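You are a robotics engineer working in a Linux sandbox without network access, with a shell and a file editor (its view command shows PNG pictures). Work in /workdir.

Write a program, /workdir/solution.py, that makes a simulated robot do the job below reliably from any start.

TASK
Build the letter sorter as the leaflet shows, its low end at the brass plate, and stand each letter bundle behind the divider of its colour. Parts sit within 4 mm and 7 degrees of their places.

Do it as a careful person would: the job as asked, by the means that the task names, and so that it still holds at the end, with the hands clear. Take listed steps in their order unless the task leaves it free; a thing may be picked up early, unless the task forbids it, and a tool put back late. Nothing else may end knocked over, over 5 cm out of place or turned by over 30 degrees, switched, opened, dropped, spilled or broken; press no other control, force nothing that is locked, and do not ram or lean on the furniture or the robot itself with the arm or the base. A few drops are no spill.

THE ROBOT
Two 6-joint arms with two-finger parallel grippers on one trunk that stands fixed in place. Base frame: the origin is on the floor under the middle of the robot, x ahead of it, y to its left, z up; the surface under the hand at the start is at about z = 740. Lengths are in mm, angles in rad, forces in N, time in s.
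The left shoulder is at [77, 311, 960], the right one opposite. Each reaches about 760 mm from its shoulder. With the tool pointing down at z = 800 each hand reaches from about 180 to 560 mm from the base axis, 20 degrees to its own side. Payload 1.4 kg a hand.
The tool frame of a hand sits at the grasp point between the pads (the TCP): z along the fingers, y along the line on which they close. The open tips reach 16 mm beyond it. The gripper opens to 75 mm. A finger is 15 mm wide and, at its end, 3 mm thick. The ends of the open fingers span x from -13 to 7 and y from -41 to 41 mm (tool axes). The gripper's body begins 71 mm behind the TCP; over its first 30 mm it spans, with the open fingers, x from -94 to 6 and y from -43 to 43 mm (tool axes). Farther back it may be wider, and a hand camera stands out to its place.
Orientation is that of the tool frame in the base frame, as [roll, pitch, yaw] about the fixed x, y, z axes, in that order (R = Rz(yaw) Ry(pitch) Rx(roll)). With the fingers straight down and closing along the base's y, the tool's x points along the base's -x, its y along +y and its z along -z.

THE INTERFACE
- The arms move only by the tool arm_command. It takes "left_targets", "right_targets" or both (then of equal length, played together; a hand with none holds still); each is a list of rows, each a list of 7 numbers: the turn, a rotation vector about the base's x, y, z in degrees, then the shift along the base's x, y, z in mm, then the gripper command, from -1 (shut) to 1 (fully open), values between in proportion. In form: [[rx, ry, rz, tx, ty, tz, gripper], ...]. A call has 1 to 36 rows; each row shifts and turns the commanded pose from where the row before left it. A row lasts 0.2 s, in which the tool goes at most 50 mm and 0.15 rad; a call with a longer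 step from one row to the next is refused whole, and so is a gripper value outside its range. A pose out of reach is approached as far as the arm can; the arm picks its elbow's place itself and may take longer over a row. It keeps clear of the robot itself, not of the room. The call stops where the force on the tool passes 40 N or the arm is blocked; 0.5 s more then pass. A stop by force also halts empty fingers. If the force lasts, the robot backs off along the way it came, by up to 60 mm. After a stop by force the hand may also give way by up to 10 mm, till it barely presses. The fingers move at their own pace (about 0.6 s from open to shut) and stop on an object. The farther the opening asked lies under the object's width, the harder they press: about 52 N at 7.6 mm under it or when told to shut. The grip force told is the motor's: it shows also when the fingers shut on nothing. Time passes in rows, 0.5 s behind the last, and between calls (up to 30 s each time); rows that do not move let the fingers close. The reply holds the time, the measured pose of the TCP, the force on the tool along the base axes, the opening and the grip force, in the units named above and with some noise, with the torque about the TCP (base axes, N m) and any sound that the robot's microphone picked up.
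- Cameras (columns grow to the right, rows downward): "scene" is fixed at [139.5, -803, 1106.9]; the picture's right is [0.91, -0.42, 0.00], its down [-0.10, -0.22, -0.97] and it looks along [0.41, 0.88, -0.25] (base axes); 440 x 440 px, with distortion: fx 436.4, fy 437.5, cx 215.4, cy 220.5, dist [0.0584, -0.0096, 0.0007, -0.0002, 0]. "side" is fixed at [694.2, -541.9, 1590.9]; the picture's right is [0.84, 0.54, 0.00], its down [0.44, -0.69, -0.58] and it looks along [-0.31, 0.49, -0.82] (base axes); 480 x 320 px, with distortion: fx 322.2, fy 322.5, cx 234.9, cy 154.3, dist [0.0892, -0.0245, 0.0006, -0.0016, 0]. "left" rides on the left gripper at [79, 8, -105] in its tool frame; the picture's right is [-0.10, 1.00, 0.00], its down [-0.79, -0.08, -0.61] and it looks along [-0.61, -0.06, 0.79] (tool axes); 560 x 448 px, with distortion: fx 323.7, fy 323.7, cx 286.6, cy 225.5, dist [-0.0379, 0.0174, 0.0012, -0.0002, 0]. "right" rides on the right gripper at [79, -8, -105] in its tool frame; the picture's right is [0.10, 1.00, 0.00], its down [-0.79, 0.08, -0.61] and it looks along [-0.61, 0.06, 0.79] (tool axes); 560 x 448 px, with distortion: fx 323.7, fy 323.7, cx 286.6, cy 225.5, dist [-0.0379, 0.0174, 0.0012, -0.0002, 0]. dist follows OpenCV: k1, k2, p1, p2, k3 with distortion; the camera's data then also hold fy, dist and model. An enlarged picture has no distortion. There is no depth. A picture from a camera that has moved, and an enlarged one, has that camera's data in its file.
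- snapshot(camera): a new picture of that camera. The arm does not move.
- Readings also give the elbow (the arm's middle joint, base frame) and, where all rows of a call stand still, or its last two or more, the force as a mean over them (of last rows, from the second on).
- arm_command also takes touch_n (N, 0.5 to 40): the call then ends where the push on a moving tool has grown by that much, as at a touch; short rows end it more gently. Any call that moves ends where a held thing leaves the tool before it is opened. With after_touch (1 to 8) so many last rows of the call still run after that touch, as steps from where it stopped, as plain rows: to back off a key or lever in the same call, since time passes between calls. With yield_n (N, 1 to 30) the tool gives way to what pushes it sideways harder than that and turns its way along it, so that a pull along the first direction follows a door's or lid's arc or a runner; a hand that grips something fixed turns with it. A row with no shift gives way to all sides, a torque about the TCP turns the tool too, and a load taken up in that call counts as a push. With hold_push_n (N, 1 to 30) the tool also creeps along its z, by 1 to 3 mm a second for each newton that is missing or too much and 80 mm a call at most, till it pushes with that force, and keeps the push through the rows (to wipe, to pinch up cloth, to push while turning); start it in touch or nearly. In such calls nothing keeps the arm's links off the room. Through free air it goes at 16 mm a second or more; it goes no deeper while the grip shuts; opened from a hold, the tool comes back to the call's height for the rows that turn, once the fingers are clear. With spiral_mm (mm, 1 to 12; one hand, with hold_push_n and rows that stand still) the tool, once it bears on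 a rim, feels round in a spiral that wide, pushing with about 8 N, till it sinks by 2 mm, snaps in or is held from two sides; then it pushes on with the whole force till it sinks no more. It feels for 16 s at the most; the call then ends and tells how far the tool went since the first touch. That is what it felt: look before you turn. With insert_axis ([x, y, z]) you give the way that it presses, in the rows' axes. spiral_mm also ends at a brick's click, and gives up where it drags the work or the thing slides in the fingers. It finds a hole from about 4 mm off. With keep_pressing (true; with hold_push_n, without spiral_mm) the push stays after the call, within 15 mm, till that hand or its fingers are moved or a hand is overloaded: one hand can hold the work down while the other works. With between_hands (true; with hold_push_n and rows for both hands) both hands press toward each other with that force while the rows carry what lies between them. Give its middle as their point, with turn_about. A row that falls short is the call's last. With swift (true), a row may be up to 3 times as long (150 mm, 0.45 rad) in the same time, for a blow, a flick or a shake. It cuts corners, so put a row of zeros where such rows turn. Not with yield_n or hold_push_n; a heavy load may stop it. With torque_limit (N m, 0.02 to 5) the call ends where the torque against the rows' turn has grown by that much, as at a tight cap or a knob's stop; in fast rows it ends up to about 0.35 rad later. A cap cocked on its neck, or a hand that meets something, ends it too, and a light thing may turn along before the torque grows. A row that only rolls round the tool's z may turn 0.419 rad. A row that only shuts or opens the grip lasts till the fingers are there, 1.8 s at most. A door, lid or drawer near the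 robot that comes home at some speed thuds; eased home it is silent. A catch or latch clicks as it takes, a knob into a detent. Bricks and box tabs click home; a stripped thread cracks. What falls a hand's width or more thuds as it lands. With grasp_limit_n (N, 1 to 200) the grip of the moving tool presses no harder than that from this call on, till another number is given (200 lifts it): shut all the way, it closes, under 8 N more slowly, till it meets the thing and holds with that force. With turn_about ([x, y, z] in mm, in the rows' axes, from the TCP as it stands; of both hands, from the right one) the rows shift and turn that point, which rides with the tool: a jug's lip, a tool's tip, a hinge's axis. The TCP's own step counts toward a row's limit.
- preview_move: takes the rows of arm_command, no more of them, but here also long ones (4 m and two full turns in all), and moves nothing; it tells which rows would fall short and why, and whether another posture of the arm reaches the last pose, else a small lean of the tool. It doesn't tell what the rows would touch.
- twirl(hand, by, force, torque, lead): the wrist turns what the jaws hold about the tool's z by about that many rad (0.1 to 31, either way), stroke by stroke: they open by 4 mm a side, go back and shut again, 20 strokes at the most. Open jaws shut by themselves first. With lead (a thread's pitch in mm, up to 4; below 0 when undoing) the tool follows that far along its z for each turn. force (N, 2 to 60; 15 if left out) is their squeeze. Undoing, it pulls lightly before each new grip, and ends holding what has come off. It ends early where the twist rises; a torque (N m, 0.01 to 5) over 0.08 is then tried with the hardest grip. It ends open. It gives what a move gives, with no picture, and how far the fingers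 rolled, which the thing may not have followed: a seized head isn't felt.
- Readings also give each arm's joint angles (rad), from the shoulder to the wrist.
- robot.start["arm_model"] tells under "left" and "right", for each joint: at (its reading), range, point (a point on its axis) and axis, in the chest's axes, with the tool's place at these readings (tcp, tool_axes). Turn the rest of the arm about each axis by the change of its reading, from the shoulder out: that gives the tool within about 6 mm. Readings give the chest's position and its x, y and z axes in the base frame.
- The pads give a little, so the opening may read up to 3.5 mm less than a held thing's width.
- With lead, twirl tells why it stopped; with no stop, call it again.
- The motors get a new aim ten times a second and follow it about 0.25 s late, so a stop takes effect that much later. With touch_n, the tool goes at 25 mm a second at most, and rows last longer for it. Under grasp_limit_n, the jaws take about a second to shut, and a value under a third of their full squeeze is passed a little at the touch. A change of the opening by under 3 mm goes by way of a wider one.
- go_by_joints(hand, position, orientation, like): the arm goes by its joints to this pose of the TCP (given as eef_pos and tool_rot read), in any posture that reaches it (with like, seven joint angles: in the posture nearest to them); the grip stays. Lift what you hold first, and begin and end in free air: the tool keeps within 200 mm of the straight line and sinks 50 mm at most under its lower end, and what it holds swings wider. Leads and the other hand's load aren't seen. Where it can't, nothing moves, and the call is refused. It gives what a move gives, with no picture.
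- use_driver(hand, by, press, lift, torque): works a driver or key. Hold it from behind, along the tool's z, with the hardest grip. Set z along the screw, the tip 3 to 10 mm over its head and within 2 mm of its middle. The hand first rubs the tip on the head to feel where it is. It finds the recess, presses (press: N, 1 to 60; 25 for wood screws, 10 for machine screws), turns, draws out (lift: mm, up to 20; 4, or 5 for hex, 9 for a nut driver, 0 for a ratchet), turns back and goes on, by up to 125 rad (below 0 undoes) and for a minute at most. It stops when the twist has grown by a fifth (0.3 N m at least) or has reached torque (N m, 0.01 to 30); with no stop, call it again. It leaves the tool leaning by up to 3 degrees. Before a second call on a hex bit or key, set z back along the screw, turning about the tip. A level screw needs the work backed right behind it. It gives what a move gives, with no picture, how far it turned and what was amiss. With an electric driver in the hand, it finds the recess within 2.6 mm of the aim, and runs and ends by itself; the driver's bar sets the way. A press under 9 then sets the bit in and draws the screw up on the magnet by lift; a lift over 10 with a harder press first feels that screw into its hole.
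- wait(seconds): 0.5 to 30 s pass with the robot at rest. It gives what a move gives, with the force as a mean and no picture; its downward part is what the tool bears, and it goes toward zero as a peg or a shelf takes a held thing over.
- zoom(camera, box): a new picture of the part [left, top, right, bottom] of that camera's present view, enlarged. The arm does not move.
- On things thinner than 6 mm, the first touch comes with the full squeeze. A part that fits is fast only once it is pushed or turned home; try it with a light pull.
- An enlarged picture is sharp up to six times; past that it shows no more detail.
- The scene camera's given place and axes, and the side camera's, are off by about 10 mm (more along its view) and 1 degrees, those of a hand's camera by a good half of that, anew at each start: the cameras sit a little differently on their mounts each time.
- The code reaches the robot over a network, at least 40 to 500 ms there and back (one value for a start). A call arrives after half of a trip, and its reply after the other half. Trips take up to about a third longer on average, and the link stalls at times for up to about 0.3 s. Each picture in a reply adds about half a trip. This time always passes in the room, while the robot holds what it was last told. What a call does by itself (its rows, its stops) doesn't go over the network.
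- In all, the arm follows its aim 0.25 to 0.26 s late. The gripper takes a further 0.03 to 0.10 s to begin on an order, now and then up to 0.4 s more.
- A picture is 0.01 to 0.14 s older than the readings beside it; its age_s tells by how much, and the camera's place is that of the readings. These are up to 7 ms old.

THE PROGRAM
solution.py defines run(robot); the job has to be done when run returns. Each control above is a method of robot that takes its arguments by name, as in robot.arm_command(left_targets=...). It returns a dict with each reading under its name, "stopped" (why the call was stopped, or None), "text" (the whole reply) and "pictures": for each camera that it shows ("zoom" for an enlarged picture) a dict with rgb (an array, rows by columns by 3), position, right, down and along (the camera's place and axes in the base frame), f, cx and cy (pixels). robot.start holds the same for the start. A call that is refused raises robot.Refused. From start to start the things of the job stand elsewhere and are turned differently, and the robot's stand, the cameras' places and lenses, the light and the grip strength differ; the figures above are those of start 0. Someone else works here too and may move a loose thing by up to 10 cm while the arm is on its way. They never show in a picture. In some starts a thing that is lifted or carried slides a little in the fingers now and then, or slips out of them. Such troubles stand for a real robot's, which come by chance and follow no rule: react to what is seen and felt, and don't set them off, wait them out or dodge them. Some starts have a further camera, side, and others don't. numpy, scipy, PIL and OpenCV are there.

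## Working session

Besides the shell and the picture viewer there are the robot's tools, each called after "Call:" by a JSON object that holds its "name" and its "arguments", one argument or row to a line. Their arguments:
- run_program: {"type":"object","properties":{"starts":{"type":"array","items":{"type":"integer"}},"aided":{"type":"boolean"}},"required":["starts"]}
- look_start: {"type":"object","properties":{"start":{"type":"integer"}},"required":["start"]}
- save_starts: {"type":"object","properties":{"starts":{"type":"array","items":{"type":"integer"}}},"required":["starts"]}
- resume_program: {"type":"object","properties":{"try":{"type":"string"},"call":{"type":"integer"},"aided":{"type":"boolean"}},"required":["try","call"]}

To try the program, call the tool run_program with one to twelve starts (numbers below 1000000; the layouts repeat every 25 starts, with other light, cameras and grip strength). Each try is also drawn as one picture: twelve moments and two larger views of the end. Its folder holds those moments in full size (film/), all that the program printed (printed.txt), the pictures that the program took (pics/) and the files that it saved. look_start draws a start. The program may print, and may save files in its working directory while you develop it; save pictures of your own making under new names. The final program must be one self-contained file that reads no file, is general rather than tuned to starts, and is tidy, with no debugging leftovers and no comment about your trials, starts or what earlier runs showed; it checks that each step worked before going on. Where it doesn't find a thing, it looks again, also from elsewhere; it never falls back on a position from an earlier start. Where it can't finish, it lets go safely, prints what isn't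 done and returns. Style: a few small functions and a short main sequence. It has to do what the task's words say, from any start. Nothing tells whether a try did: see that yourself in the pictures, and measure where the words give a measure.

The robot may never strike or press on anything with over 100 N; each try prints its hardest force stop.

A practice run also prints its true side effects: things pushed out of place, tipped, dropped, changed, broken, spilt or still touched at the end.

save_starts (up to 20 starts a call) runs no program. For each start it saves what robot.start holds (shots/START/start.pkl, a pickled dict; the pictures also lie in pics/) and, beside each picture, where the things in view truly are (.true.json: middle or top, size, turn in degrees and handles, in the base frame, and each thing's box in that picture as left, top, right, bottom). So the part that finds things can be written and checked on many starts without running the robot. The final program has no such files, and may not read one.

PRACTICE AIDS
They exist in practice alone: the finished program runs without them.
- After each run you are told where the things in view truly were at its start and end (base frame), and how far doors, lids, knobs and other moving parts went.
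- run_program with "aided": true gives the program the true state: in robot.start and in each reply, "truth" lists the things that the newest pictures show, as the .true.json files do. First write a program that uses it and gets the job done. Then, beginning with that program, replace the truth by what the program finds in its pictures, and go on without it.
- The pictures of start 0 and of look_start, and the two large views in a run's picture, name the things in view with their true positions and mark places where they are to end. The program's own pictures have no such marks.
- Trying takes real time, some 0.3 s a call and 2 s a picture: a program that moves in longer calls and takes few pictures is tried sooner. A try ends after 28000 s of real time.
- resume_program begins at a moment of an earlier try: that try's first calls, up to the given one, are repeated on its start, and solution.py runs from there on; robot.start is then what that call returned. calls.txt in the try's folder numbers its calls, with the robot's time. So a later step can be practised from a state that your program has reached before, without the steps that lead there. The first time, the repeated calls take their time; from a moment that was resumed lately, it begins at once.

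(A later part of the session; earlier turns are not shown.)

```bash
cd /workdir; cat src/g_handle.py src/e_see.py
```

```text
# ---------------------------------------------------------------- handling things

def home_in(hand, goal, look, tolerance, out=Z):
    """Moves to the pose that goal() gives and looks, until the fingertips or the foot of the part are there.

    It always arrives from above, so that the joints' friction acts as it will on the way down.
    """
    for attempt in range(7):
        hand.go(shifted(goal(), max(10, (hand.T - goal())[:3, 3] @ out) * out), goal(), pace=15)
        look()
        points = apply(hand.hold, hand.part.corners[::2]) if hand.part else [(-15, 0, 16), (15, 0, 16)]
        off = apply(hand.T, points) - apply(hand.eased(goal()), points)
        if norm(off - .6 * np.outer(off @ out, out), axis=1).max() < tolerance + attempt / 8:
            return
    raise Trouble(f'the {hand.name} hand does not settle where it should')


def approach(hand, scene, thing, grip):
    """Has the other hand make way, and moves to above the grip on a thing."""
    other = scene.other(hand)
    if other.side * other.T[1, 3] < 100 or thing.base not in scene.holders:
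        stand_back(other, scene)
    hand.opening = thing.opening()
    hand.travel(thing.T @ grip, scene.headroom())


def eye_on(hand, scene, thing, spread=(3, 3, 3, 10, 10, 10)):
    """Measures with the hand's camera where a thing is: with its base if it has one, or else by itself."""
    if thing.base or thing in scene.bases:
        sight(hand, scene, thing.base or thing)
    else:
        view, solids = hand.look(), scene.things + [scene.other(hand)]
        if abs(unit(apply(inv(thing.T), view.T[:3, 3]) - thing.middle)[1]) < .2:
            spread = (1, .05, 1, .1, 8, .1)  # seen edge on, it tells little of where it is within its own plane
        thing.share = best_fit([view], [thing], solids, (thing, thing.T, spread, None), (6, 4), (18, 6, 4), (50, 12, 4))
    if thing.share < .35:
        raise Lost(thing) if thing in scene.bases else Missing(thing)


def take(hand, scene, thing, grip, out=Z):
    """Comes to a thing from the direction out, and closes on it at the grip. Returns its pose in the tool frame."""
    eye_on(hand, scene, thing)
    width, clear = thing.width(grip), ((apply(thing.T, thing.corners) - (thing.T @ grip)[:3, 3]) @ out).max() + 28
    for up in [clear] + [20] * int(clear > 65):
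        home_in(hand, lambda: shifted(thing.T @ grip, up * out), lambda: eye_on(hand, scene, thing),
                np.clip((hand.opening - width) / 6, .7, 2.5), out)
    hand.go(thing.T @ grip, pace=8)
    off = own_step(thing.T @ grip, hand.T) * (0, 1, 0, 1, 0, 1)
    tilted = 40 * np.sqrt(1 - min(1, abs(grip[:3, 1]).max()) ** 2)  # a slant grip shuts only as the thing is lifted
    if not -2.8 < hand.grip(0) + 1 - width < 2.8 + tilted or abs(off[5]) > 12:
        let_go(hand, thing, out)
        raise Trouble(f'the grip on the {thing.name} has failed')
    return inv(grip @ pose(off[3:], off[:3]))


def let_go(hand, thing, out=Z):
    """Opens the hand and draws it back."""
    hand.part = None
    hand.grip(np.clip(hand.width + 5, thing.release, 75))
    hand.go(shifted(hand.T, (thing.depth + 40) * out))


def drag(hand, scene, base, goal):
    """Takes the base that the hand has hold of to the goal, in short pulls between which the hand eases its weight off."""
    start, target, hold = hand.T, goal @ inv(base.T) @ hand.T, inv(hand.T) @ base.T
    for _ in range(int(norm(step_to(start, target)[3:]) / 25) + 8):
        step = step_to(hand.T, target)
        length = norm(step[2:5] * (2, 1, 1))
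        if length < 5:
            return
        step[2:5] *= min(1, 25 / length)
        step[5] = min(0, step[5]) + max(0, hand.force[2]) / 3
        hand.follow([stepped(hand.T, step)], pace=6)
        scene.move(base, stepped(start, step_to(start, hand.T) * FLAT) @ hold)


def slide(scene, base, step):
    """Drags a base over the table by the step, and looks where it has got to."""
    hand, thing, grip = best_handle(scene, base, step)
    approach(hand, scene, thing, grip)
    take(hand, scene, thing, grip)
    start = base.T
    with suppress(Trouble):
        drag(hand, scene, base, stepped(start, step))
    try:
        hand.relax()
        let_go(hand, thing)
        sight(hand, scene, base)
    except Lost:
        find_again(scene, base)
    finally:
        base.dragged += (base.T - start)[:3, 3]


def close_up(observer, scene, part):
    """A fitted view of the plinth, enlarged on it and on the part."""
    focus = np.concatenate([apply(thing.T, thing.corners) for thing in (scene.plinth, part)])
    return sight(observer, scene, scene.plinth, focus)


def watch(hand, scene):
    """Measures the part in the hand against the plinth, with the other hand's camera and with the hand's own."""
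    part, plinth = hand.part, scene.plinth
    side, own = close_up(scene.other(hand), scene, part), hand.look()
    movers = [side, own, part] + scene.group(plinth)[1:]
    start, trials = [mover.T for mover in movers], []
    for radii, slid in (((), 0), ((6, 4), 0), ((18, 6, 4), 0), ((50, 12, 4), 0), ((70, 16, 4), 1)):
        place_all(movers, start)
        fit([side], [part], scene.things + [hand], [(part, part.T, (3, 4 + 6 * slid, 3, 12, 12, 12), None)], radii)
        if slid:
            lock(hand, own, scene, plinth)
        else:
            own.T = part.T @ inv(hand.hold) @ hand.mount
        side.riders = side.riders[:1] + [(hand.shape, inv(side.T) @ own.T @ inv(hand.mount))]
        beliefs = [(side, side.T, LOOSE_VIEW, None), (own, own.T, LOOSE_VIEW, None),
                   (part, inv(own.T) @ part.T, (.7, 2, .7, 4, 1, 4), own)] + standing(scene, plinth)
        share = fit([side, own], scene.group(plinth) + [part], scene.things, beliefs, (12, 5, 4))
        trials.append(((share + part.share) / 2 * credible(hand, own), [mover.T for mover in movers]))
        side.riders = side.riders[:1]
        if trials[-1][0] > .87:
            break
    share, poses = max(trials, key=lambda trial: trial[0])
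    place_all(movers, poses if share > FOUND else start)
    if share <= FOUND:
        raise Trouble(f'the {part.name} is not seen in the hand')
    hand.hold = inv(own.T @ inv(hand.mount)) @ part.T
    hand.seen_from(own)


def in_place(scene, part, aside, above):
    """Whether the corners of a part's foot lie no farther aside of and above their places, and it stands upright."""
    goal = scene.plinth.T @ part.place
    off = apply(part.T, part.corners[::2]) - apply(goal, part.corners[::2])
    return norm(off[:, :2], axis=1).max() < aside and abs(off[:, 2]).max() < above and near(part.T, goal, 9, 6.5)


def put(hand, scene):
    """Carries the part in the hand to its place on the plinth, seats it and lets go."""
    part, plinth = hand.part, scene.plinth
    # A rail wedges when its far end rubs on the groove's end. After a miss, the aim goes a little to either side.
    aside = pose((.6 * np.sign(inv(hand.hold)[0, 3]) * (part.kind == 'rail'), (0, .8, -.8)[scene.troubles % 3], 0))

    def above(up):
        return shifted(plinth.T @ part.place @ aside @ inv(hand.hold), up * Z)

    if not near(hand.T, above(25), 15, 15):
        hand.travel(above(0), scene.headroom())
    watch(hand, scene)
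    if not near(hand.eased(above(0)), above(0), 60, 12):
        raise Trouble(f'the place of the {part.name} is out of reach')
    for up, tolerance in part.hovers:
        home_in(hand, lambda: above(up), lambda: watch(hand, scene), tolerance)
    hand.go(above(-3), pace=5)
    watch(hand, scene)
    if not in_place(scene, part, 3.2 if part.kind == 'bundle' else 5.5, 11.5):  # boards drop home by themselves
        raise Trouble(f'the {part.name} has not gone in')
    part.base, part.seat = plinth, part.place
    let_go(hand, part)


def put_back(hand, scene):
    """Stands the part in the hand in its slot again."""
    part, holder = hand.part, scene.holder_of(hand.part)
    seats = [part.slot, part.slot @ pose(turn=180 * Z)]
    seat = max(seats, key=lambda seat: hand.reach(holder.T @ seat @ inv(hand.hold)))

    def above(up):
        return shifted(holder.T @ seat @ inv(hand.hold), up * Z)

    stand_back(scene.other(hand), scene)
    hand.travel(above(0), scene.headroom())
    sight(hand, scene, holder)
    home_in(hand, lambda: above(28), lambda: sight(hand, scene, holder), 1.4)
    hand.go(above(-1), pace=5)
    part.base, part.seat, part.fallen = holder, seat, False
    let_go(hand, part)


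def lay_down(hand, scene):
    """Lowers the part in the hand onto the freest spot of the table and lets go."""
    part, spots = hand.part, np.mgrid[scene.front + 70:560:20, -500:501:20, TABLE + 10:TABLE + 11].reshape(3, -1).T
    low = hand.raised(pose(turn=hand.posture(hand.T)[1][0] * Z) @ DOWN, TABLE)
    tools = np.array([shifted(low, (spot - apply(low @ hand.hold, part.middle)) * (1, 1, 0)) for spot in spots])
    best = np.argmax(np.minimum(clearance(spots, solids_of(scene.bases)), 120) + 3 * spare_reach(hand, tools))
    with suppress(Trouble):
        hand.travel(tools[best], scene.headroom())
        hand.go(tools[best], pace=6)
    let_go(hand, part)


# ---------------------------------------------------------------- finding things

LOOSE_VIEW = (3, 3, 3, 14, 14, 14)  # spreads of beliefs: degrees about, then mm along, a thing's own x, y and z
PLAY = (2.5, .3, .6, 3, 1.2, .4)
SEEN, FOUND = .55, .64  # the share of its edges that a thing must show where it is expected, and elsewhere
WHOLE_TABLE = [(x, y) for x in (400, 550) for y in range(-375, 376, 150)]
VANTAGES = [((170, 190, 1130), (400, 150)), ((230, 330, 1130), (500, 30)), ((250, 330, 1150), (480, 330))]


class Lost(Trouble):
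    """A base is not where it was last seen."""

    def __init__(self, base):
        super().__init__(f'the {base.name} is not where it was')
        self.base = base


class Missing(Trouble):
    """A part is not where it should be."""

    def __init__(self, part):
        super().__init__(f'the {part.name} is not where it should be')
        self.part = part


def calibrate(hand):
    """Finds the camera's cast from the table's colour, and how it sits on the hand from the fingers' outlines."""
    view = hand.look()
    rgb = view.colours(view.project(np.mgrid[360:700:8, -500:500:8, TABLE:TABLE + 1][..., 0].T)).reshape(-1, 3)
    cast = np.ones(3)
    for _ in range(6):
        weight = likeness(rgb * cast, STUFF.index('table')) ** .3
        cast = TABLE_COLOUR / np.average(rgb, axis=0, weights=weight)
    hand.balance = hand.balance * cast
    view.T, view.rgb, view.riders = hand.given_mount, view.rgb * np.float32(cast), []
    fingers = SimpleNamespace(shape=finger_outlines(), T=np.eye(4))
    share = fit([view], [fingers], [], [(view, view.T, (.6, .6, .6, 6, 6, 9), None)], (60, 12, 4))
    if share > .75:
        hand.mount = view.T
    return share > .75


def standing(scene, base):
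    """The beliefs that the parts on a base stand at their seats."""
    return [(part, part.upright(), PLAY, None) for part in scene.group(base)[1:]]


def lock(hand, view, scene, base):
    """Fits the view to a base and its parts, and returns the share of their edges that it shows."""
    group, solids = scene.group(base), scene.things + [scene.other(hand)]
    loose = (view, view.T, LOOSE_VIEW, None)
    share = best_fit([view], group, solids, loose, (5, 5, 4), (40, 10, 4))
    if share < .35:
        return share
    fit([view], group, solids, [loose], (4,))
    for belief in standing(scene, base):
        if belief[0].share < .7:
            best_fit([view], belief[:1], solids, belief, (4,), (18, 8, 4), (40, 10, 4))
    return fit([view], group, solids, [loose] + standing(scene, base), (4, 4))


def likely_poses(view, scene, base, yaws):
    """The poses of a base on the table at which its colours and those of its parts match the view best."""
    (maps, rays), eye = view.coarse(), view.T[:3, 3]
    maps[:, view.hidden(eye + 500 * (rays - eye), [])] = maps[:, -1] = .25
    grid = np.mgrid[-72:73:12, -72:73:12, :1].reshape(3, -1).T
    taken, found = np.array([other.T[:3, 3] for other in scene.bases if other is not base]), []
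    for T in (on_table(*centre, yaw) for centre in WHOLE_TABLE for yaw in yaws):
        solids = [(thing.shape, T @ thing.seat) for thing in scene.group(base)]
        spots = np.concatenate([np.c_[apply(at, shape.spots[:, :3]), shape.spots[:, 3:6] @ at[:3, :3].T,
                                      shape.spots[:, 6]] for shape, at in solids])
        weight = (spots[:, 3:6] * unit(eye - spots[:, :3])).sum(1)
        seen = weight > .15
        seen[seen] = ~pierced(eye, spots[seen, :3], solids)
        stuff, weight = spots[seen, 6].astype(int), weight[seen]
        weight *= 1 / weight.sum() + 1 / np.bincount(stuff, weight)[stuff] / len(set(stuff))  # rare colours count more
        score = maps[stuff, view.cells(spots[seen, :3] + grid[:, None])] @ weight
        score *= norm(T[:3, 3] + grid[:, None] - taken, axis=-1).min(1) > 160
        found.append((score.max(), shifted(T, grid[score.argmax()])))
    chosen = []
    for _, T in sorted(found, key=lambda item: -item[0]):
        if sum(norm((T - other)[:3, 3]) < 80 for other in chosen) < 6:
            chosen.append(T)
    return chosen[:12]


def adopt(hand, view, scene, base):
    """Takes the hand's height and tilt from a fitted view, and the base's place on the table."""
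    change = stepped(view.T, -step_to(hand.T @ hand.mount, view.T) * FLAT) @ inv(view.T)
    scene.move(base, change @ base.T)
    view.T = change @ view.T
    hand.seen_from(view)


def search(hand, view, scene, base, yaws):
    """Looks for a base all over the table and tells whether the view shows it."""
    group, camera, trials = scene.group(base), view.T, []
    before = [thing.T for thing in group]
    for T in likely_poses(view, scene, base, yaws):
        place_all([view] + group, [camera] + [T @ thing.seat for thing in group])
        trials.append((lock(hand, view, scene, base), view.T, [thing.T for thing in group]))
        if len(trials) > 3 and max(trial[0] for trial in trials) > .8:
            break
    share, view.T, poses = max(trials, key=lambda trial: trial[0])
    place_all(group, poses if share > FOUND else before)
    if share > FOUND:
        adopt(hand, view, scene, base)
    return share > FOUND


def credible(hand, view):
    """Whether a fitted view has the hand's tilt and height anywhere near its readings."""
    error = step_to(hand.read @ hand.mount, view.T)
    return norm(error[:2]) < 10 and abs(error[5]) < 30


def sight(hand, scene, base, focus=None):
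    """A fitted view of a base through the hand's camera."""
    view = hand.look(focus)
    if lock(hand, view, scene, base) < SEEN or not credible(hand, view):
        raise Lost(base)
    adopt(hand, view, scene, base)
    return view


def stand_back(hand, scene, vantage=-1):
    """Takes the hand up to a vantage; the last one is the farthest out of the way."""
    (x, y, z), (ahead, aside) = VANTAGES[vantage]
    hand.travel(hand.aimed((x, y * hand.side, z), (ahead, aside * hand.side, TABLE + 20)), scene.headroom())


def find(hand, scene, base, yaws):
    """Looks over the whole table for a base, from one vantage after the other."""
    for vantage in range(len(VANTAGES)):
        stand_back(hand, scene, vantage)
        if search(hand, hand.look(), scene, base, yaws):
            return
    raise Trouble(f'the {base.name} cannot be found')


def find_again(scene, base):
    for hand in sorted(scene.hands, key=lambda hand: hand.side * hand.T[1, 3]):
        stand_back(hand, scene)
        hand.error = np.zeros(6)
    hand = min(scene.hands, key=lambda hand: 1000 * bool(hand.part) - hand.side * base.T[1, 3])
    hand.opening = 75
    find(hand, scene, base, bearing(base.T[:, 0]) + np.arange(-48, 49, 8))


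def square_up(scene):
    """Has the right hand find the plinth too, and turns the scene so that both hands are seen where they are read."""
    (left, right), plinth, by_left = scene.hands, scene.plinth, scene.plinth.T
    find(right, scene, plinth, bearing(by_left[:, 0]) + np.arange(-16, 17, 8))
    seen, read = np.array([inv(by_left) @ left.T, inv(plinth.T) @ right.T]), np.array([left.read, right.read])
    T = on_table(0, 0, bearing((read[0] - read[1])[:, 3]) - bearing((seen[0] - seen[1])[:, 3]))
    T[:2, 3] = (read - T @ seen)[:, :2, 3].mean(0)
    scene.move(plinth, T)
    for hand, relative in zip(scene.hands, seen):
        hand.error = step_to(hand.read, T @ relative)


def table_front(view, plinth):
    """How near to the robot the table reaches in front of the plinth."""
    start = apply(plinth.T, plinth.corners)[:, 0].min() - 15
    points = np.mgrid[start:150:-3, -150:151:10, TABLE:TABLE + 1][:, :, :, 0].transpose(1, 2, 0) + plinth.T[1, 3] * Y
    pixels = view.project(points)
    on_table_top = ((likeness(view.colours(pixels), STUFF.index('table')) > .2) & view.inside(pixels)).mean(1) > .4
    return points[np.argmin(on_table_top), 0, 0]


def end_face(end):
    """Points on an end face of the plinth, and which of them the brass plate would cover."""
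    points = np.array([(x, -107, z) for x in np.r_[-84:-44:4, -28:29:4, 48:85:4] for z in (8, 12, 16)])
    return apply(end, points), abs(points[:, 0]) < 30


def plain_sight(eye, end, scene):
    """How squarely an eye sees an end face of the plinth, or zero where too much of it is hidden."""
    points, on_plate = end_face(end)
    free = ~pierced(eye, points, solids_of(scene.things))
    return -end[:3, 1] @ unit(eye - points.mean(0)) * (min(free[on_plate].mean(), free[~on_plate].mean()) > .6)


def face_brass_plate(scene):
    """Looks at an end of the plinth and turns its frame so that the brass plate is at -y."""
    plinth = scene.plinth
    eyes = [(hand, np.array([x, y * hand.side, 1070])) for hand in scene.hands
            for x in (150, 250, 350) for y in (150, 250, 350, 420)]
    sights = [(hand, eye, turn) for hand, eye in eyes for turn in (0, 180)
              if hand.reach(hand.aimed(eye, plinth.T[:3, 3])) > 0]
    sights.sort(key=lambda s: -plain_sight(s[1], plinth.T @ pose(turn=s[2] * Z), scene))
    for hand, eye, turn in sights[:6]:
        hand.travel(hand.aimed(eye, plinth.T[:3, 3]), scene.headroom())
        sight(hand, scene, plinth)
        view = sight(hand, scene, plinth, apply(plinth.T, plinth.corners))
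        points, on_plate = end_face(plinth.T @ pose(turn=turn * Z))
        free = ~view.hidden(points, solids_of(scene.things))
        yellowness = -tint(view.colours(view.project(points)[None])[0])[:, 1]
        stand_back(hand, scene)
        if min((free & on_plate).sum(), (free & ~on_plate).sum()) > 12:
            brass = np.median(yellowness[free & on_plate]) - np.median(yellowness[free & ~on_plate])
            if not .06 < brass < .14:
                plinth.T = plinth.T @ pose(turn=(turn if brass > .1 else turn + 180) * Z)
                return
    raise Trouble('the brass plate cannot be made out')


def survey(scene):
    (left, right), (boards, letters, plinth) = scene.hands, scene.bases
    for hand in scene.hands:
        if not any(stand_back(hand, scene, vantage) or calibrate(hand) for vantage in range(len(VANTAGES))):
            raise Trouble(f'the {hand.name} camera does not show its fingers')
    find(left, scene, plinth, range(0, 180, 8))
    square_up(scene)
    find(left, scene, boards, range(0, 360, 8))
    find(right, scene, letters, range(0, 360, 8))
    scene.front = table_front(sight(left, scene, plinth), plinth)
    face_brass_plate(scene)
```

```bash
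cd /workdir; ls runs | tail -20; grep -v -e ' follow ' -e ' sight ' -e ' grip ' runs/030_start127/log.txt | cut -c1-230 | head -120
```

```text
029_start118
029_start119
029_start121
029_start124
030_start125
030_start126
030_start127
030_start128
030_start129
030_start130
030_start131
030_start132
030_start133
030_start134
030_start135
030_start136
031_start135
032_start135
033_start135
034_start135
  2    4  calibrate left True [0.2 0.1 0.3 -2.4 6.3 -12.2]
  4   10  calibrate right True [0.3 0.1 0.5 -2.3 1.3 3.6]
  6   12  search plinth True [549.6 -110.8] 90 shares 0.41 0.60 0.87 0.42
  8   17  search plinth True [537.1 -133.1] 85 shares 0.87 0.42 0.92 0.92 0.92 0.92
  8   17  square_up [-1.1 -1.6 -2.4 0 -1.3 5.6] [-1.1 -0.5 1.9 0 1.3 -1.2]
 10   21  search board holder True [523.5 148.4] -107 shares 0.92 0.92 0.89 0.89 0.89 0.89
 12   33  search letter holder True [546.3 -329.7] -87 shares 0.89 0.89 0.82 0.82 0.82 0.81
 13   33  table_front 340.6104732931507
 13   33  face_brass_plate
 17   52  face_brass_plate
 17   52  build first rail
 17   52   plinth_slide [0 0 0 -90 45 0]
 17   52   slide plinth [0 0 0 -90 45 0]
 19   71    take right plinth x 77 lean 0
 28   86    take width 41.5 off [-0.6 0 0.1 -1.1 1.5 -0.8]
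 38  104    let_go
 41  108   slide dragged [-92.8 40.8 0]
 41  108   plinth_slide None
 41  108   slide board holder [0 0 0 -40 45 0]
 42  129    take left yellow divider x 0 lean 0
 47  138    take width 2.9 off [0.5 -0.1 0.2 -1.8 0.9 0.1]
 54  153    let_go
 57  158   slide dragged [-34.6 23.7 -0]
 57  158   plinth_slide [0 0 0 0 15 0]
 57  158   slide plinth [0 0 0 0 15 0]
 59  182    take right plinth x 77 lean 0
 64  191    take width 41.6 off [-0.5 0.1 0 0.3 2.9 -0.3]
 67  196    let_go
 70  199   slide dragged [-92.6 49.9 0]
 70  199   plinth_slide None
 70  199   slide board holder [0 0 0 0 45 0]
 71  220    take left yellow divider x 0 lean 0
 78  232    take width 3.1 off [-0.1 0 -0.4 0.5 0.6 -0.5]
 88  249    let_go
 91  253   slide dragged [-35.4 70.8 -0]
 91  253   plinth_slide [0 0 0 10 45 0]
 91  253   slide plinth [0 0 0 10 45 0]
 93  277    take right plinth x 77 lean 0
102  291    take width 41.4 off [-0.3 0.2 0.1 0.5 1.7 0.2]
105  296    let_go
108  300   slide dragged [-84.5 88.6 0]
110  314   take left first rail x 60 lean 10
115  324   take width 5.5 off [-6.8 0.1 0.8 -2.1 -4.4 -2.7]
117  326   put first rail
120  334    watch 0.92 0.88 off [-7.3 -20.5 1.4 5.7 5.2 152.8] hold [0 -7.1 -0.3 6.8 0.2 -9.4]
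123  341    watch 0.90 0.87 off [-7.9 -12.3 0.2 3 2.7 62.7] hold [0.2 -7.2 -0.3 7 0.4 -9.5]
126  346    watch 0.92 0.87 off [-6.6 -10.1 0.3 -0.6 0.9 35.9] hold [0.2 -7.3 -0.2 7.1 0.5 -9.4]
129  350    watch 0.94 0.88 off [-7.4 -11.5 0 0.3 0.1 39.4] hold [0.3 -7.2 -0.2 7 0.6 -9.5]
132  354    watch 0.93 0.87 off [-6.9 -10.3 -0.1 0.6 -0.3 37.8] hold [0.3 -7.3 -0.2 7.1 0.6 -9.5]
135  358    watch 0.93 0.87 off [-7.5 -11.3 -0.1 0.3 -0.9 37.6] hold [0.3 -7.2 -0.2 7 0.6 -9.5]
138  362    watch 0.94 0.88 off [-7.4 -6 -0.3 -2.7 -1.4 22.8] hold [0.4 -3 -0.2 1.8 0.7 -4.4]
138  362    !! put the first rail has not gone in
138  362   !! build the first rail has not gone in
138  362  recover
138  362  build first rail
138  362   plinth_slide [0 0 0 0 15 0]
138  362   slide plinth [0 0 0 0 15 0]
140  382    take right plinth x 77 lean 0
145  391    take width 41.6 off [-0.3 0 0 -0.1 2.3 0.3]
148  396    let_go
151  399   slide dragged [-85.2 98.7 -0]
151  399   plinth_slide None
153  414   put first rail
156  420    watch 0.93 0.89 off [-10 -16.6 -0.7 -3.1 0.8 156.5] hold [-5.5 5.8 89.6 77.3 -69.5 -31.6]
159  427    watch 0.94 0.89 off [-6 -8.8 0.1 3.4 0.1 60.2] hold [-5.3 5.9 89.7 77 -69.6 -31.3]
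162  432    watch 0.94 0.89 off [-4.3 -6.5 0 -2.4 1.4 28.1] hold [-5.4 6 89.7 77 -69.6 -31.2]
165  436    watch 0.93 0.88 off [-4.4 -7 0 1.1 0.7 31] hold [-5.4 5.9 89.7 77 -69.5 -31.2]
168  440    watch 0.93 0.87 off [-4 -5.6 0 0.9 0.9 9.2] hold [-6.4 7.2 89.6 76.8 -71.2 -29]
168  440    !! put the first rail has not gone in
168  440   !! build the first rail has not gone in
168  440  recover
168  440  build first rail
168  440   plinth_slide None
170  455   put first rail
172  455    watch 0.94 0.86 off [-4 -5.5 -0.1 0.9 1 9.2] hold [-6.4 7.3 89.6 76.7 -71.1 -28.8]
175  461    watch 0.93 0.88 off [-4.3 -7 0.3 -0.9 -1.1 54.7] hold [-5.8 6.5 89.6 76.9 -70.2 -30.2]
178  466    watch 0.94 0.88 off [-4.2 -6.9 0 -0.5 -1 32.3] hold [-5.8 6.5 89.6 76.9 -70.2 -30.1]
181  470    watch 0.92 0.87 off [-3.9 -0.7 0 -2.5 -0.8 14.3] hold [-9.5 10.4 89.4 76.6 -74.5 -22.9]
181  470    !! put the first rail has not gone in
181  470   !! build the first rail has not gone in
181  470  recover
181  470  build first rail
181  470   plinth_slide None
183  484   put first rail
185  484    watch 0.92 0.87 off [-3.7 -0.5 0.1 -2.6 -0.5 14] hold [-9.6 10.8 89.4 76.5 -74.7 -22.6]
188  489    watch 0.93 0.88 off [-2.3 -3.6 -0.3 -0.8 0.8 49.9] hold [-9.8 10.7 89.4 76.8 -74.5 -22.8]
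191  494    watch 0.93 0.88 off [-2 -3.2 0 1.1 -2.1 24.5] hold [-9.9 10.7 89.4 76.9 -74.6 -22.8]
194  497    watch 0.94 0.88 off [-1.8 -2.8 0.1 -0.3 -0.7 27.8] hold [-9.9 10.6 89.4 76.9 -74.5 -22.8]
197  501    watch 0.94 0.88 off [-1.9 -3.2 -0.1 0.6 -0.2 25.1] hold [-9.9 10.6 89.4 76.9 -74.6 -22.7]
200  505    watch 0.94 0.86 off [-1.6 -1.2 -0.1 0.2 0.8 1.5] hold [-10.6 11.3 89.4 76.9 -75.6 -21.2]
200  505    let_go
203  512  build second rail
203  512   slide board holder [0 0 0 20 -15 0]
204  519    take left yellow divider x 0 lean 0
209  528    take width 3.1 off [0.2 0 0.4 -2.2 0.1 -0.8]
219  546    let_go
222  551   slide dragged [-4 56.8 -0]
222  551   plinth_slide None
222  551   slide board holder [0 0 0 -30 45 0]
224  574    take left yellow divider x -66 lean -29
229  584    take width 3.0 off [0.1 0.1 0 -0.7 1.4 2.4]
233  592    let_go
236  596   slide dragged [-27.1 97.1 -0]
236  596   plinth_slide None
236  596   slide board holder [0 0 0 10 -30 0]
238  619    take left yellow divider x 66 lean -29
243  628    take width 3.0 off [-0.1 0 0.2 -2.9 0.3 -0.7]
249  638    let_go
252  643   slide dragged [-18.2 91.4 -0]
252  643   plinth_slide None
252  643   slide board holder [0 0 0 -20 15 0]
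253  655    take left yellow divider x 66 lean -19
258  664    take width 3.3 off [0.1 -0.1 -0.2 -0.2 0 -0.2]
263  674    let_go
266  679   slide dragged [-38.1 97 -0]
266  679   plinth_slide None
268  695   take left second rail x 60 lean 30
273  704   take width 5.2 off [-1.3 -0.1 0.7 -2 0 0.3]
275  706   put second rail
278  715    watch 0.85 0.85 off [-8 -8.8 -0.2 -0.2 1.1 148.6] hold [0.4 -0.2 -0.1 1.3 0.4 -1]
```

```bash
cd /workdir; cat dev/dbg.py; cat dev/s_x.py; cat dev/mkres.py; cat dev/t33.py
```

```text
# ---- development only
import time as _t, pickle as _pk, traceback as _tb
np.set_printoptions(precision=1, suppress=True, linewidth=200, legacy='1.25')
def heading(T): return bearing(T[:, 0])
_log = open('log.txt', 'w')
_S = SimpleNamespace(n=0, t=0, truth={}, scene=None, depth=0, ov=0, last=None, shares=[])
def L(*a): print('%3d %4.0f' % (_S.n, _S.t), ' ' * _S.depth, ' '.join(' '.join(map(str, a)).split()).replace('[ ', '[').replace(' ]', ']').replace('-0. ', '0 ').replace('. ', ' ').replace('.]', ']'), file=_log, flush=True)
class Spy:
    def __init__(s, r):
        s.r = r; s.start = r.start; s.Refused = r.Refused; s.keep(r.start)
    def keep(s, rep):
        tr = rep.get('truth')
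        if tr:
            tr = tr['things'] if isinstance(tr, dict) and 'things' in tr else tr
            _S.truth = tr
    def __getattr__(s, k):
        f = getattr(s.r, k)
        def g(**kw):
            rep = f(**kw); _S.n += 1; _S.t = rep.get('t', _S.t); s.keep(rep); _S.last = rep
            if rep.get('stopped') and 'left the tool' in rep['stopped']: print('DROP', _S.n, [(h.part.name, h.T[:3, 3].round()) for h in _S.scene.hands if h.part], rep['stopped'][:18])
            if rep.get('stopped'): L('STOPPED', rep['stopped'], rep['text'][:200].replace('\n', ' | '))
            if k == 'arm_command':
                for line in rep['text'].split('\n'):
                    if 'out of reach' in line: L('TEXT', line[:300], [np.round(v, 2).tolist() for kk, v in rep.items() if 'joint angles' in kk])
                for line in rep['text'].split('\n'):
                    if 'sound' in line.lower() or 'heard' in line.lower(): L('SOUND', line[:200])
            return rep
        return g
def overlay(view, things, solids, k=2):
    im = cv2.resize(np.clip(view.rgb[..., ::-1], 0, 255).astype(np.uint8), None, fx=k, fy=k, interpolation=cv2.INTER_CUBIC)
    for t in things:
        s = visible_edges(view, t.shape, t.T, [(o.shape, o.T) for o in solids])
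        if not len(s): continue
        off, st, g, w = edge_candidates(view, s, 4)
        ok = ((abs(off) < 1.3) & (st > .15)).any(1)
        for u, o in zip((view.project(s[:, :3]) + .5) * k - .5, ok): cv2.circle(im, tuple(np.round(u * 4).astype(int)), 4, (0, 255, 0) if o else (255, 0, 255), -1, 8, 2)
    return im
def true_T(thing):
    name = {'plinth': 'sorter plinth', 'first rail': 'stepped rail', 'second rail': 'stepped rail'}.get(thing.name, thing.name.replace(' bundle', ' letter bundle'))
    c = [t for t in _S.truth if t['name'] == name]
    if not c: return None
    t = min(c, key=lambda t: norm(np.array(t['centre']) - apply(thing.T, Z * t['size'][2] / 2)))
    return t
def rel_err(part):
    "estimate minus truth of the part's middle, in the plinth's frame"
    pl = _S.scene.plinth; a, b = true_T(part), true_T(pl)
    if not a or not b: return ''
    P = on_table(*b['centre'][:2], b['yaw'])
    tr = apply(inv(P), a['centre']); es = apply(inv(pl.T) @ part.T, Z * a['size'][2] / 2)
    return 'err %s yaw %.1f tilt %s' % (es - tr, (heading(inv(pl.T) @ part.T) - a['yaw'] + b['yaw'] + 90) % 180 - 90, a['tilt'])
def base_err(base):
    a = true_T(base)
    if not a: return ''
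    return 'err %s %.1f' % (base.T[:2, 3] - a['centre'][:2], (heading(base.T) - a['yaw'] + 180) % 360 - 180)
def wrap(name, before=None, after=None, owner=None):
    f = getattr(owner, name) if owner else globals()[name]
    def g(*a, **k):
        if before: L(name, before(*a, **k))
        _S.depth += bool(before)
        try: r = f(*a, **k)
        except Trouble as e:
            L('!!', name, e); raise
        finally: _S.depth -= bool(before)
        if after:
            o = after(r, *a, **k)
            if o is not None: L(name, o)
        return r
    setattr(owner, name, g) if owner else globals().__setitem__(name, g)
_fits = []
def _fit_after(r, views, things, solids, beliefs, radii):
    _fits.append((r, views, things, solids)); del _fits[:-6]
def _save(tag, views, things, solids):
    for i, v in enumerate(views):
        cv2.imwrite('ov_%03d_%s%d.jpg' % (_S.n, tag, i), overlay(v, things, solids, 1.5), [1, 88])
def _dump(tag, **k):
    sc = _S.scene
    _pk.dump(dict(T={t.name: t.T for t in sc.things}, base={t.name: t.base and t.base.name for t in sc.things}, seat={t.name: t.seat for t in sc.things}, truth=_S.truth,
                  place={t.name: t.place for t in sc.things}, fallen={t.name: t.fallen for t in sc.things}, dragged={t.name: t.dragged for t in sc.things}, front=sc.front, arranged=sc.arranged,
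                  hands={h.name: dict(opening=h.opening, given_mount=h.given_mount, lens={k: v for k, v in h.lens.items() if k != 'rgb'}, T=h.T, read=h.read, mount=h.mount, balance=h.balance, width=h.width, hold=h.hold, part=h.part and h.part.name) for h in sc.hands}, **k),
             open('st_%03d_%s.pkl' % (_S.n, tag), 'wb'))
def _sight_after(v, hand, scene, base, *a, **k):
    if v is None: return '%s %s None' % (hand.name, base.name)
    _save('s', [v], scene.group(base), scene.things + [scene.other(hand)]); _dump('s', view=v.T)
    return '%s %s %.2f (%s) e %s %s' % (hand.name[0], base.name[:6], _S.share, ' '.join('%d' % (10 * t.share) for t in scene.group(base)), hand.error, base_err(base))
def _watch_after(res, hand, scene, *a, **k):
    r, views, things, solids = _fits[-1]; part = hand.part or things[-1]
    _save('w', views, things, solids); _dump('w', views=[v.T for v in views])
    off = own_step(scene.plinth.T @ part.place, part.T)
    f = _S.last.get(hand.name + '_ft_force')
    return '%.2f %.2f off %s hold %s %s' % (part.share, r, off, own_step(_S.hold0, hand.hold), rel_err(part))
def _take_after(r, hand, scene, thing, grip, *a, **k):
    _S.hold0 = inv(grip)
    return 'width %.1f off %s' % (hand.width, own_step(thing.T @ grip, hand.T))
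def _follow_after(r, hand, poses, *a, **k):
    return '%s %d -> %s lag %s F %s' % (hand.name[0], len(poses), hand.T[:3, 3], step_to(hand.read, hand.aim), np.array(_S.last[hand.name + '_ft_force']).round())
wrap('fit', after=_fit_after)
wrap('lock', after=lambda r, *a, **k: (setattr(_S, 'share', r), _S.shares.append(r))[0])
wrap('calibrate', after=lambda r, h: '%s %s %s' % (h.name, r, own_step(h.given_mount, h.mount)))
wrap('search', after=lambda r, h, v, sc, b, *a: (_save('f', [v], sc.group(b), sc.things), '%s %s %s %s %s' % (b.name, r, b.T[:2, 3], round(heading(b.T)), base_err(b)) + ' shares ' + ' '.join('%.2f' % x for x in _S.shares[-6:]))[1])
_sight0 = sight
def sight(hand, scene, base, *a, **k):
    try: return _sight0(hand, scene, base, *a, **k)
    except Lost:
        v = _fits[-1][1][0]; _save('x', [v], scene.group(base), scene.things); _dump('x', view=hand.T @ hand.mount); L('lost %.2f' % _S.share, base_err(base)); raise
wrap('sight', after=_sight_after)
wrap('watch', after=_watch_after)
wrap('table_front', after=lambda r, *a: r)
wrap('face_brass_plate', before=lambda sc: '', after=lambda r, sc: base_err(sc.plinth))
wrap('take', before=lambda h, sc, t, g, *a, **k: '%s %s x %d lean %d' % (h.name, t.name, g[0, 3], np.degrees(np.arcsin(-g[2, 0]))), after=_take_after)
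wrap('slide', before=lambda sc, b, s: '%s %s' % (b.name, s), after=lambda r, sc, b, s: 'dragged %s' % b.dragged)
wrap('square_up', after=lambda r, sc: '%s %s %s' % (sc.hands[0].error, sc.hands[1].error, base_err(sc.plinth)))
wrap('plinth_slide', after=lambda r, sc: str(r))
def persist(task, scene, *a, _p=persist):
    try: return _p(task, scene, *a)
    except Trouble: raise
    except Exception: L(_tb.format_exc()); raise
wrap('recover', before=lambda *a: '')
def _gd(g): return 'at %s z %s y %s' % (g[:3, 3], (10 * g[:3, 2]).round(), (10 * g[:3, 1]).round())
def _abs_err(part):
    t = true_T(part)
    return 'mid %s y %s z %s' % (apply(part.T, part.corners.mean(0)), 10 * part.T[:3, 1], 10 * part.T[:3, 2]) + (' true %s tilt %s' % (t['centre'], t['tilt']) if t else '')
wrap('make_out', before=lambda v, sc, p: (_dump('M', views=[x.T for x in v], part=p.name), _pk.dump([(x.rgb.astype(np.float16), x.f, x.centre, x.T, x.riders and (x.riders[0][0].boxes, x.riders[0][1])) for x in v], open('views_%03d.pkl' % _S.n, 'wb')), len(v))[2], after=lambda r, v, sc, p: (_save('m', v, [p], sc.things), _dump('m', views=[x.T for x in v]), '%s %s' % (p.base and p.base.name, _abs_err(p)))[2])
wrap('best_fetch', after=lambda r, sc, p: '%.0f %s %s slant %.1f open %s world %s %s' % (r[0], r[1].name, _gd(r[2]), r[3][1, 2], r[4], _gd(p.T @ r[2] @ r[3]), r[1].posture(p.T @ r[2] @ r[3])[1].round()))
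wrap('meeting', after=lambda r, g, sc, p: '%s giver %s taker %s' % (_gd(r[1]), g.posture(r[0] @ inv(g.hold))[1].round(), sc.other(g).posture(r[0] @ r[1])[1].round()))
wrap('check_hold', after=lambda r, h, sc: '%s' % own_step(_S.hold0, h.hold))
for _n in ('locate', 'hand_over', 'take_loose', 'retrieve', 'tip_over_rim', 'put_back', 'lay_down', 'misplaced'): wrap(_n, before=lambda *a: '')
_eye0 = eye_on
def eye_on(hand, scene, thing, *a):
    T = thing.T
    try: _eye0(hand, scene, thing, *a)
    finally:
        if not thing.base and thing not in scene.bases:
            v = _fits[-1][1][0]; _save('e', [v], [thing], scene.things + [scene.other(hand)]); _dump('e', view=v.T)
            L('eye_on %s %.2f moved %s %s' % (hand.name[0], thing.share, own_step(T, thing.T), _abs_err(thing)))
wrap('put', before=lambda h, *a: h.part.name)
wrap('let_go', before=lambda h, *a: '')
wrap('build', before=lambda sc, p: p.name)
wrap('follow', after=_follow_after, owner=Hand)
wrap('grip', after=lambda r, h, o: '%s %s -> %.1f' % (h.name[0], o, r), owner=Hand)
wrap('__init__', after=lambda r, sc, *a: setattr(_S, 'scene', sc), owner=Scene)
_run = run
def run(robot):
    t0 = _t.process_time()
    try: _run(Spy(robot))
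    except Exception: print(_tb.format_exc()[-60:]); L(_tb.format_exc())
    print('calls', _S.n, 't', _S.t, 'cpu %d' % (_t.process_time() - t0))
def topple(scene, part, aside=0, tilt=35):
    hand, holder = scene.hands[1], scene.holders[1]
    part.base, part.seat, part.fallen = holder, part.slot, False
    part.T = part.upright()
    grip, _ = best_way(scene, part)
    approach(hand, scene, part, grip)
    hand.hold = take(hand, scene, part, grip); hand.part, part.base = part, None
    hand.go(shifted(hand.T, 35 * Z), pace=6)
    hand.go(holder.T @ part.slot @ pose((0, aside, 28), tilt * X) @ inv(hand.hold), pace=6)
    hand.part = None; hand.grip(75); hand.go(hand.T @ pose(-70 * Z)); part.fallen = True
def resumed(robot, scene):
    part = scene.parts[9]
    topple(scene, part, 25, 35); persist(build, scene, part); stand_back(scene.hands[1], scene)
"""usage: mkres.py rundir call [snippet]: builds a solution that restores the scene of that call and goes on"""
import sys,glob,pickle,base64,subprocess,numpy as np
sys.path.insert(0,'/workdir/dev')
from common import load_start
d,n=sys.argv[1],int(sys.argv[2])
f=[f for f in sorted(glob.glob(d+'/st_*.pkl'),key=lambda f:int(f.split('/')[-1].split('_')[1])) if int(f.split('/')[-1].split('_')[1])<=n][-1];print(f)
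S=pickle.load(open(f,'rb'));S.pop('truth')
if 'place' not in S:
    st,_=load_start(int(d.rstrip('/').split('start')[-1]));S['start']={k:v for k,v in st.items() if k!='pictures'}
    S['start']['pictures']={h:{k:v for k,v in st['pictures'][h].items() if k!='rgb'} for h in ('left','right')}
body=open(sys.argv[3]).read() if len(sys.argv)>3 else 'def resumed(robot, scene):\n    work(robot, scene)\n'
open('/workdir/dev/res.py','w').write('''import base64 as _b64
_STATE = _pk.loads(_b64.b64decode(%r))
def _restore(robot):
    S = _STATE; now = robot.start
    blank = np.zeros((448, 560, 3), np.uint8)
    if 'start' in S: robot.start = dict(S['start'], pictures={h: dict(p, rgb=blank) for h, p in S['start']['pictures'].items()})
    else: robot.start = dict(now, pictures={h: dict(H['lens'], rgb=blank) for h, H in S['hands'].items()})
    if 'left_eef_pos' not in robot.start: robot.start.update(now := robot.wait(seconds=.5), pictures=robot.start['pictures'])
    sc = Scene(robot); by = {t.name: t for t in sc.things}
    if 'left_eef_pos' not in now: now = robot.wait(seconds=.5)
    for t in sc.things:
        t.T, t.base, t.seat = S['T'][t.name], by.get(S['base'][t.name]), S['seat'][t.name]
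        t.place = S['place'][t.name] if 'place' in S else t.seat if t.base is sc.plinth else t.place
        t.fallen = S.get('fallen', {}).get(t.name, False)
        t.dragged = S.get('dragged', {}).get(t.name, np.zeros(3))
    sc.front, sc.arranged = S.get('front', 290), S.get('arranged', sc.plinth.T)
    for h in sc.hands:
        H = S['hands'][h.name]
        h.mount, h.balance, h.hold, h.part = H['mount'], H['balance'], H['hold'], by.get(H['part'])
        h.given_mount, h.error = H.get('given_mount', h.given_mount), step_to(H['read'], H['T'])
        h.opening = H.get('opening', 0 if h.part else H['width']); h.note(now); h.aim = h.read
        if h.part: _S.hold0 = h.hold
    return sc
%s
def _run(robot):
    _S.n = %d
    resumed(robot, _restore(robot))
'''%(base64.b64encode(pickle.dumps(S)).decode(),body,n))
subprocess.run(['/workdir/dev/build.sh','dbg','res'])
from vt import *
sc,views,S,part=load_M('/workdir/runs/034_start135',404)
h=sc.holders[1]
def tipped(over):
    a=np.degrees(np.arcsin(26/(45+over)))
    sgn=np.sign(h.T[0,1])
    return h.T@pose(turn=(0 if sgn>0 else 180)*Z)@pose((0,112,26),-a*X)@pose((0,over+45,11),90*X)
for over in (3,8,13,19):
    part.T=tipped(over);t=time.time()
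    (grips, slants, cost), solids = loose_grips(part), solids_of(sc.things) + [sc.table()]
    tools=part.T@grips@slants;hand=sc.hands[1]
    r=spare_reach(hand,tools,tools@pose(-80*Z));k=np.nonzero(r>0)[0]
    g=np.array([gap_on_the_way(tools[i],40,solids) for i in k])
    print(over,apply(part.T,part.middle),len(k),'%.0fs'%(time.time()-t))
    for j in np.argsort(-g)[:3]: i=k[j];print('   gap %.1f'%g[j],grips[i][:3,3],grips[i][:3,2],slants[i][1,2].round(1),r[i])
    for sl in (0,22,35,45):
      for dp in (2,-4):
        G=rim_grips(part,dp)[0] if dp>0 else rim_grips(part,2)[0]@pose((dp-2)*Z)
        G=G[(G[:,2,2]<-.99)&(abs(G[:,0,3])<12)]
        best=(-9,)
        for s in (sl,-sl):
          for op in (32,40,50,60):
            for g_ in G:
                T=part.T@g_@pose(7*Z,s*X)@pose(-7*Z)
                if T[2,2]<-.2 and spare_reach(hand,T,T@pose(-80*Z))>0: best=max(best,(round(float(gap_on_the_way(T,op,solids)),1),op))
        print('   s%d d%d'%(sl,dp),best,end='')
    print()
```

```bash
cd /workdir; grep -v -e ' follow ' -e ' sight ' -e ' grip ' -e ' watch ' runs/030_start127/log.txt | cut -c1-200 | tail -n +95 | head -110
```

```text
268  695   take left second rail x 60 lean 30
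273  704   take width 5.2 off [-1.3 -0.1 0.7 -2 0 0.3]
275  706   put second rail
287  730    let_go
290  738  build black divider
292  750   take left black divider x 66 lean -39
297  759   take width 3.2 off [0.1 0.2 0.5 -3.2 2 -0.1]
299  761   put black divider
315  795    let_go
318  803  build blue divider
320  814   take left blue divider x -66 lean -19
327  827   take width 3.2 off [-0.2 -0.1 -0.1 -0.1 0.7 1.4]
329  829   put blue divider
341  851    let_go
344  858  build red divider
347  873   take left red divider x -66 lean 20
354  886   take width 3.2 off [0.4 -0.2 0.1 -2.5 0.3 1.9]
356  888   put red divider
371  916    let_go
374  923  build green divider
376  936   take left green divider x 0 lean 0
381  946   take width 3.0 off [0.2 0.1 -0.2 -2 1.2 -0.1]
383  948   put green divider
395  973    let_go
398  981  build yellow divider
398  981   slide board holder [0 0 0 40 -45 0]
399  988    take left yellow divider x 0 lean 0
406 1002    take width 3.0 off [0.2 0.1 0.1 -2.9 0.5 -1.1]
412 1015    let_go
415 1019   slide dragged [1.5 67.8 0]
415 1019   plinth_slide None
415 1019   slide board holder [0 0 0 0 -15 0]
416 1031    take left yellow divider x 0 lean 0
421 1043    take width 3.2 off [0.3 0 0.2 -1.5 0.8 2.2]
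425 1050    let_go
428 1054   slide dragged [0.3 62.7 0]
428 1054   plinth_slide None
428 1054   slide board holder [0 0 0 0 -15 0]
429 1065    take left yellow divider x 0 lean 0
436 1079    take width 3.1 off [0.2 -0.2 -0.1 -2.6 -0.2 -1.2]
440 1085    let_go
443 1090   slide dragged [-1.6 53.3 0]
443 1090   plinth_slide None
443 1090   slide board holder [0 0 0 20 -15 0]
444 1102    take left yellow divider x 0 lean 0
449 1112    take width 2.8 off [0.2 0 0 -1.3 0.5 1.4]
459 1130    let_go
462 1135   slide dragged [35.4 34.8 0]
462 1135   plinth_slide None
462 1135   slide board holder [0 0 0 -10 0 0]
463 1148    take left yellow divider x 0 lean 0
468 1158    take width 3.2 off [0.3 -0.2 0.1 -1.4 1 1.1]
472 1164    let_go
475 1169   slide dragged [35.7 33.9 0]
477 1178   take left yellow divider x 0 lean 10
482 1188   take width 2.8 off [0.1 0 0.1 0.1 0.5 1.9]
484 1191   put yellow divider
502 1226    let_go
505 1233  build red bundle
505 1233   slide letter holder [0 0 0 -90 -45 0]
508 1251    take right yellow bundle x 0 lean 0
513 1260    take width 21.4 off [0 -0.3 -0.1 -2 1.1 0.6]
523 1279    let_go
526 1284   slide dragged [-93.2 -42.2 0]
526 1284   plinth_slide None
528 1300   take right red bundle x -44 lean 20
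533 1311   take width 21.4 off [0.3 0 -0.1 -2.4 1.4 1.7]
535 1313   put red bundle
554 1348    let_go
557 1356  build blue bundle
559 1369   take right blue bundle x -44 lean 50
566 1382   take width 21.3 off [0 0.2 0.1 -0.7 1.6 2.1]
568 1384   put blue bundle
587 1422    let_go
590 1428  build green bundle
592 1439   take right green bundle x 0 lean 10
597 1450   take width 21.7 off [0.1 0.1 -0.5 -1 1.4 -0.2]
599 1452   put green bundle
614 1490    let_go
617 1497  build yellow bundle
617 1497   slide letter holder [0 0 0 90 45 0]
619 1511    take right yellow bundle x 0 lean 0
624 1521    take width 21.8 off [0.1 -0.1 0.1 -1.9 -0.4 1.2]
633 1538    let_go
636 1542   slide dragged [0.9 -4.9 0]
636 1542   plinth_slide None
638 1558   take right yellow bundle x 44 lean 0
643 1568   take width 21.3 off [0.3 -0.3 -0.1 1 1.5 0.9]
645 1571   put yellow bundle
660 1602    let_go
663 1610  misplaced
```

```bash
cd /workdir; for d in runs/030_start1*; do echo $d $(grep 'slide dragged\| slide [bl]' $d/log.txt | grep -A1 'holder' | grep dragged | tail -2 | cut -c20-60 | tr '\n' ' '); done; ls runs/030_start127 | grep -v -e '^ov_' -e '^st_'
```

```text
runs/030_start125 agged [-37 1.8 0] agged [5.9 0.7 0]
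runs/030_start126 agged [-42.5 3 0] agged [-5.1 1.9 -0]
runs/030_start127 agged [-93.2 -42.2 0] agged [0.9 -4.9 0]
runs/030_start128 agged [-37.5 -1.9 0] agged [13.5 -1.1 0]
runs/030_start129 agged [-36.5 -3.2 0] agged [1.8 -1.6 0]
runs/030_start130 agged [-62.1 -13.1 0] agged [2 -1.6 0]
runs/030_start131 agged [-103.3 16.4 0] agged [-6 0.7 0]
runs/030_start132 agged [-41.3 1.8 0] agged [-3.6 0 0]
runs/030_start133 agged [-68.2 -16.1 0] agged [12.4 -1 0]
runs/030_start134 agged [-15.1 3.3 -0]
runs/030_start135
runs/030_start136 agged [-55.5 2.7 0] agged [5.2 1.1 0]
calls.txt
film
film.png
log.txt
pics
printed.txt
solution.py
```

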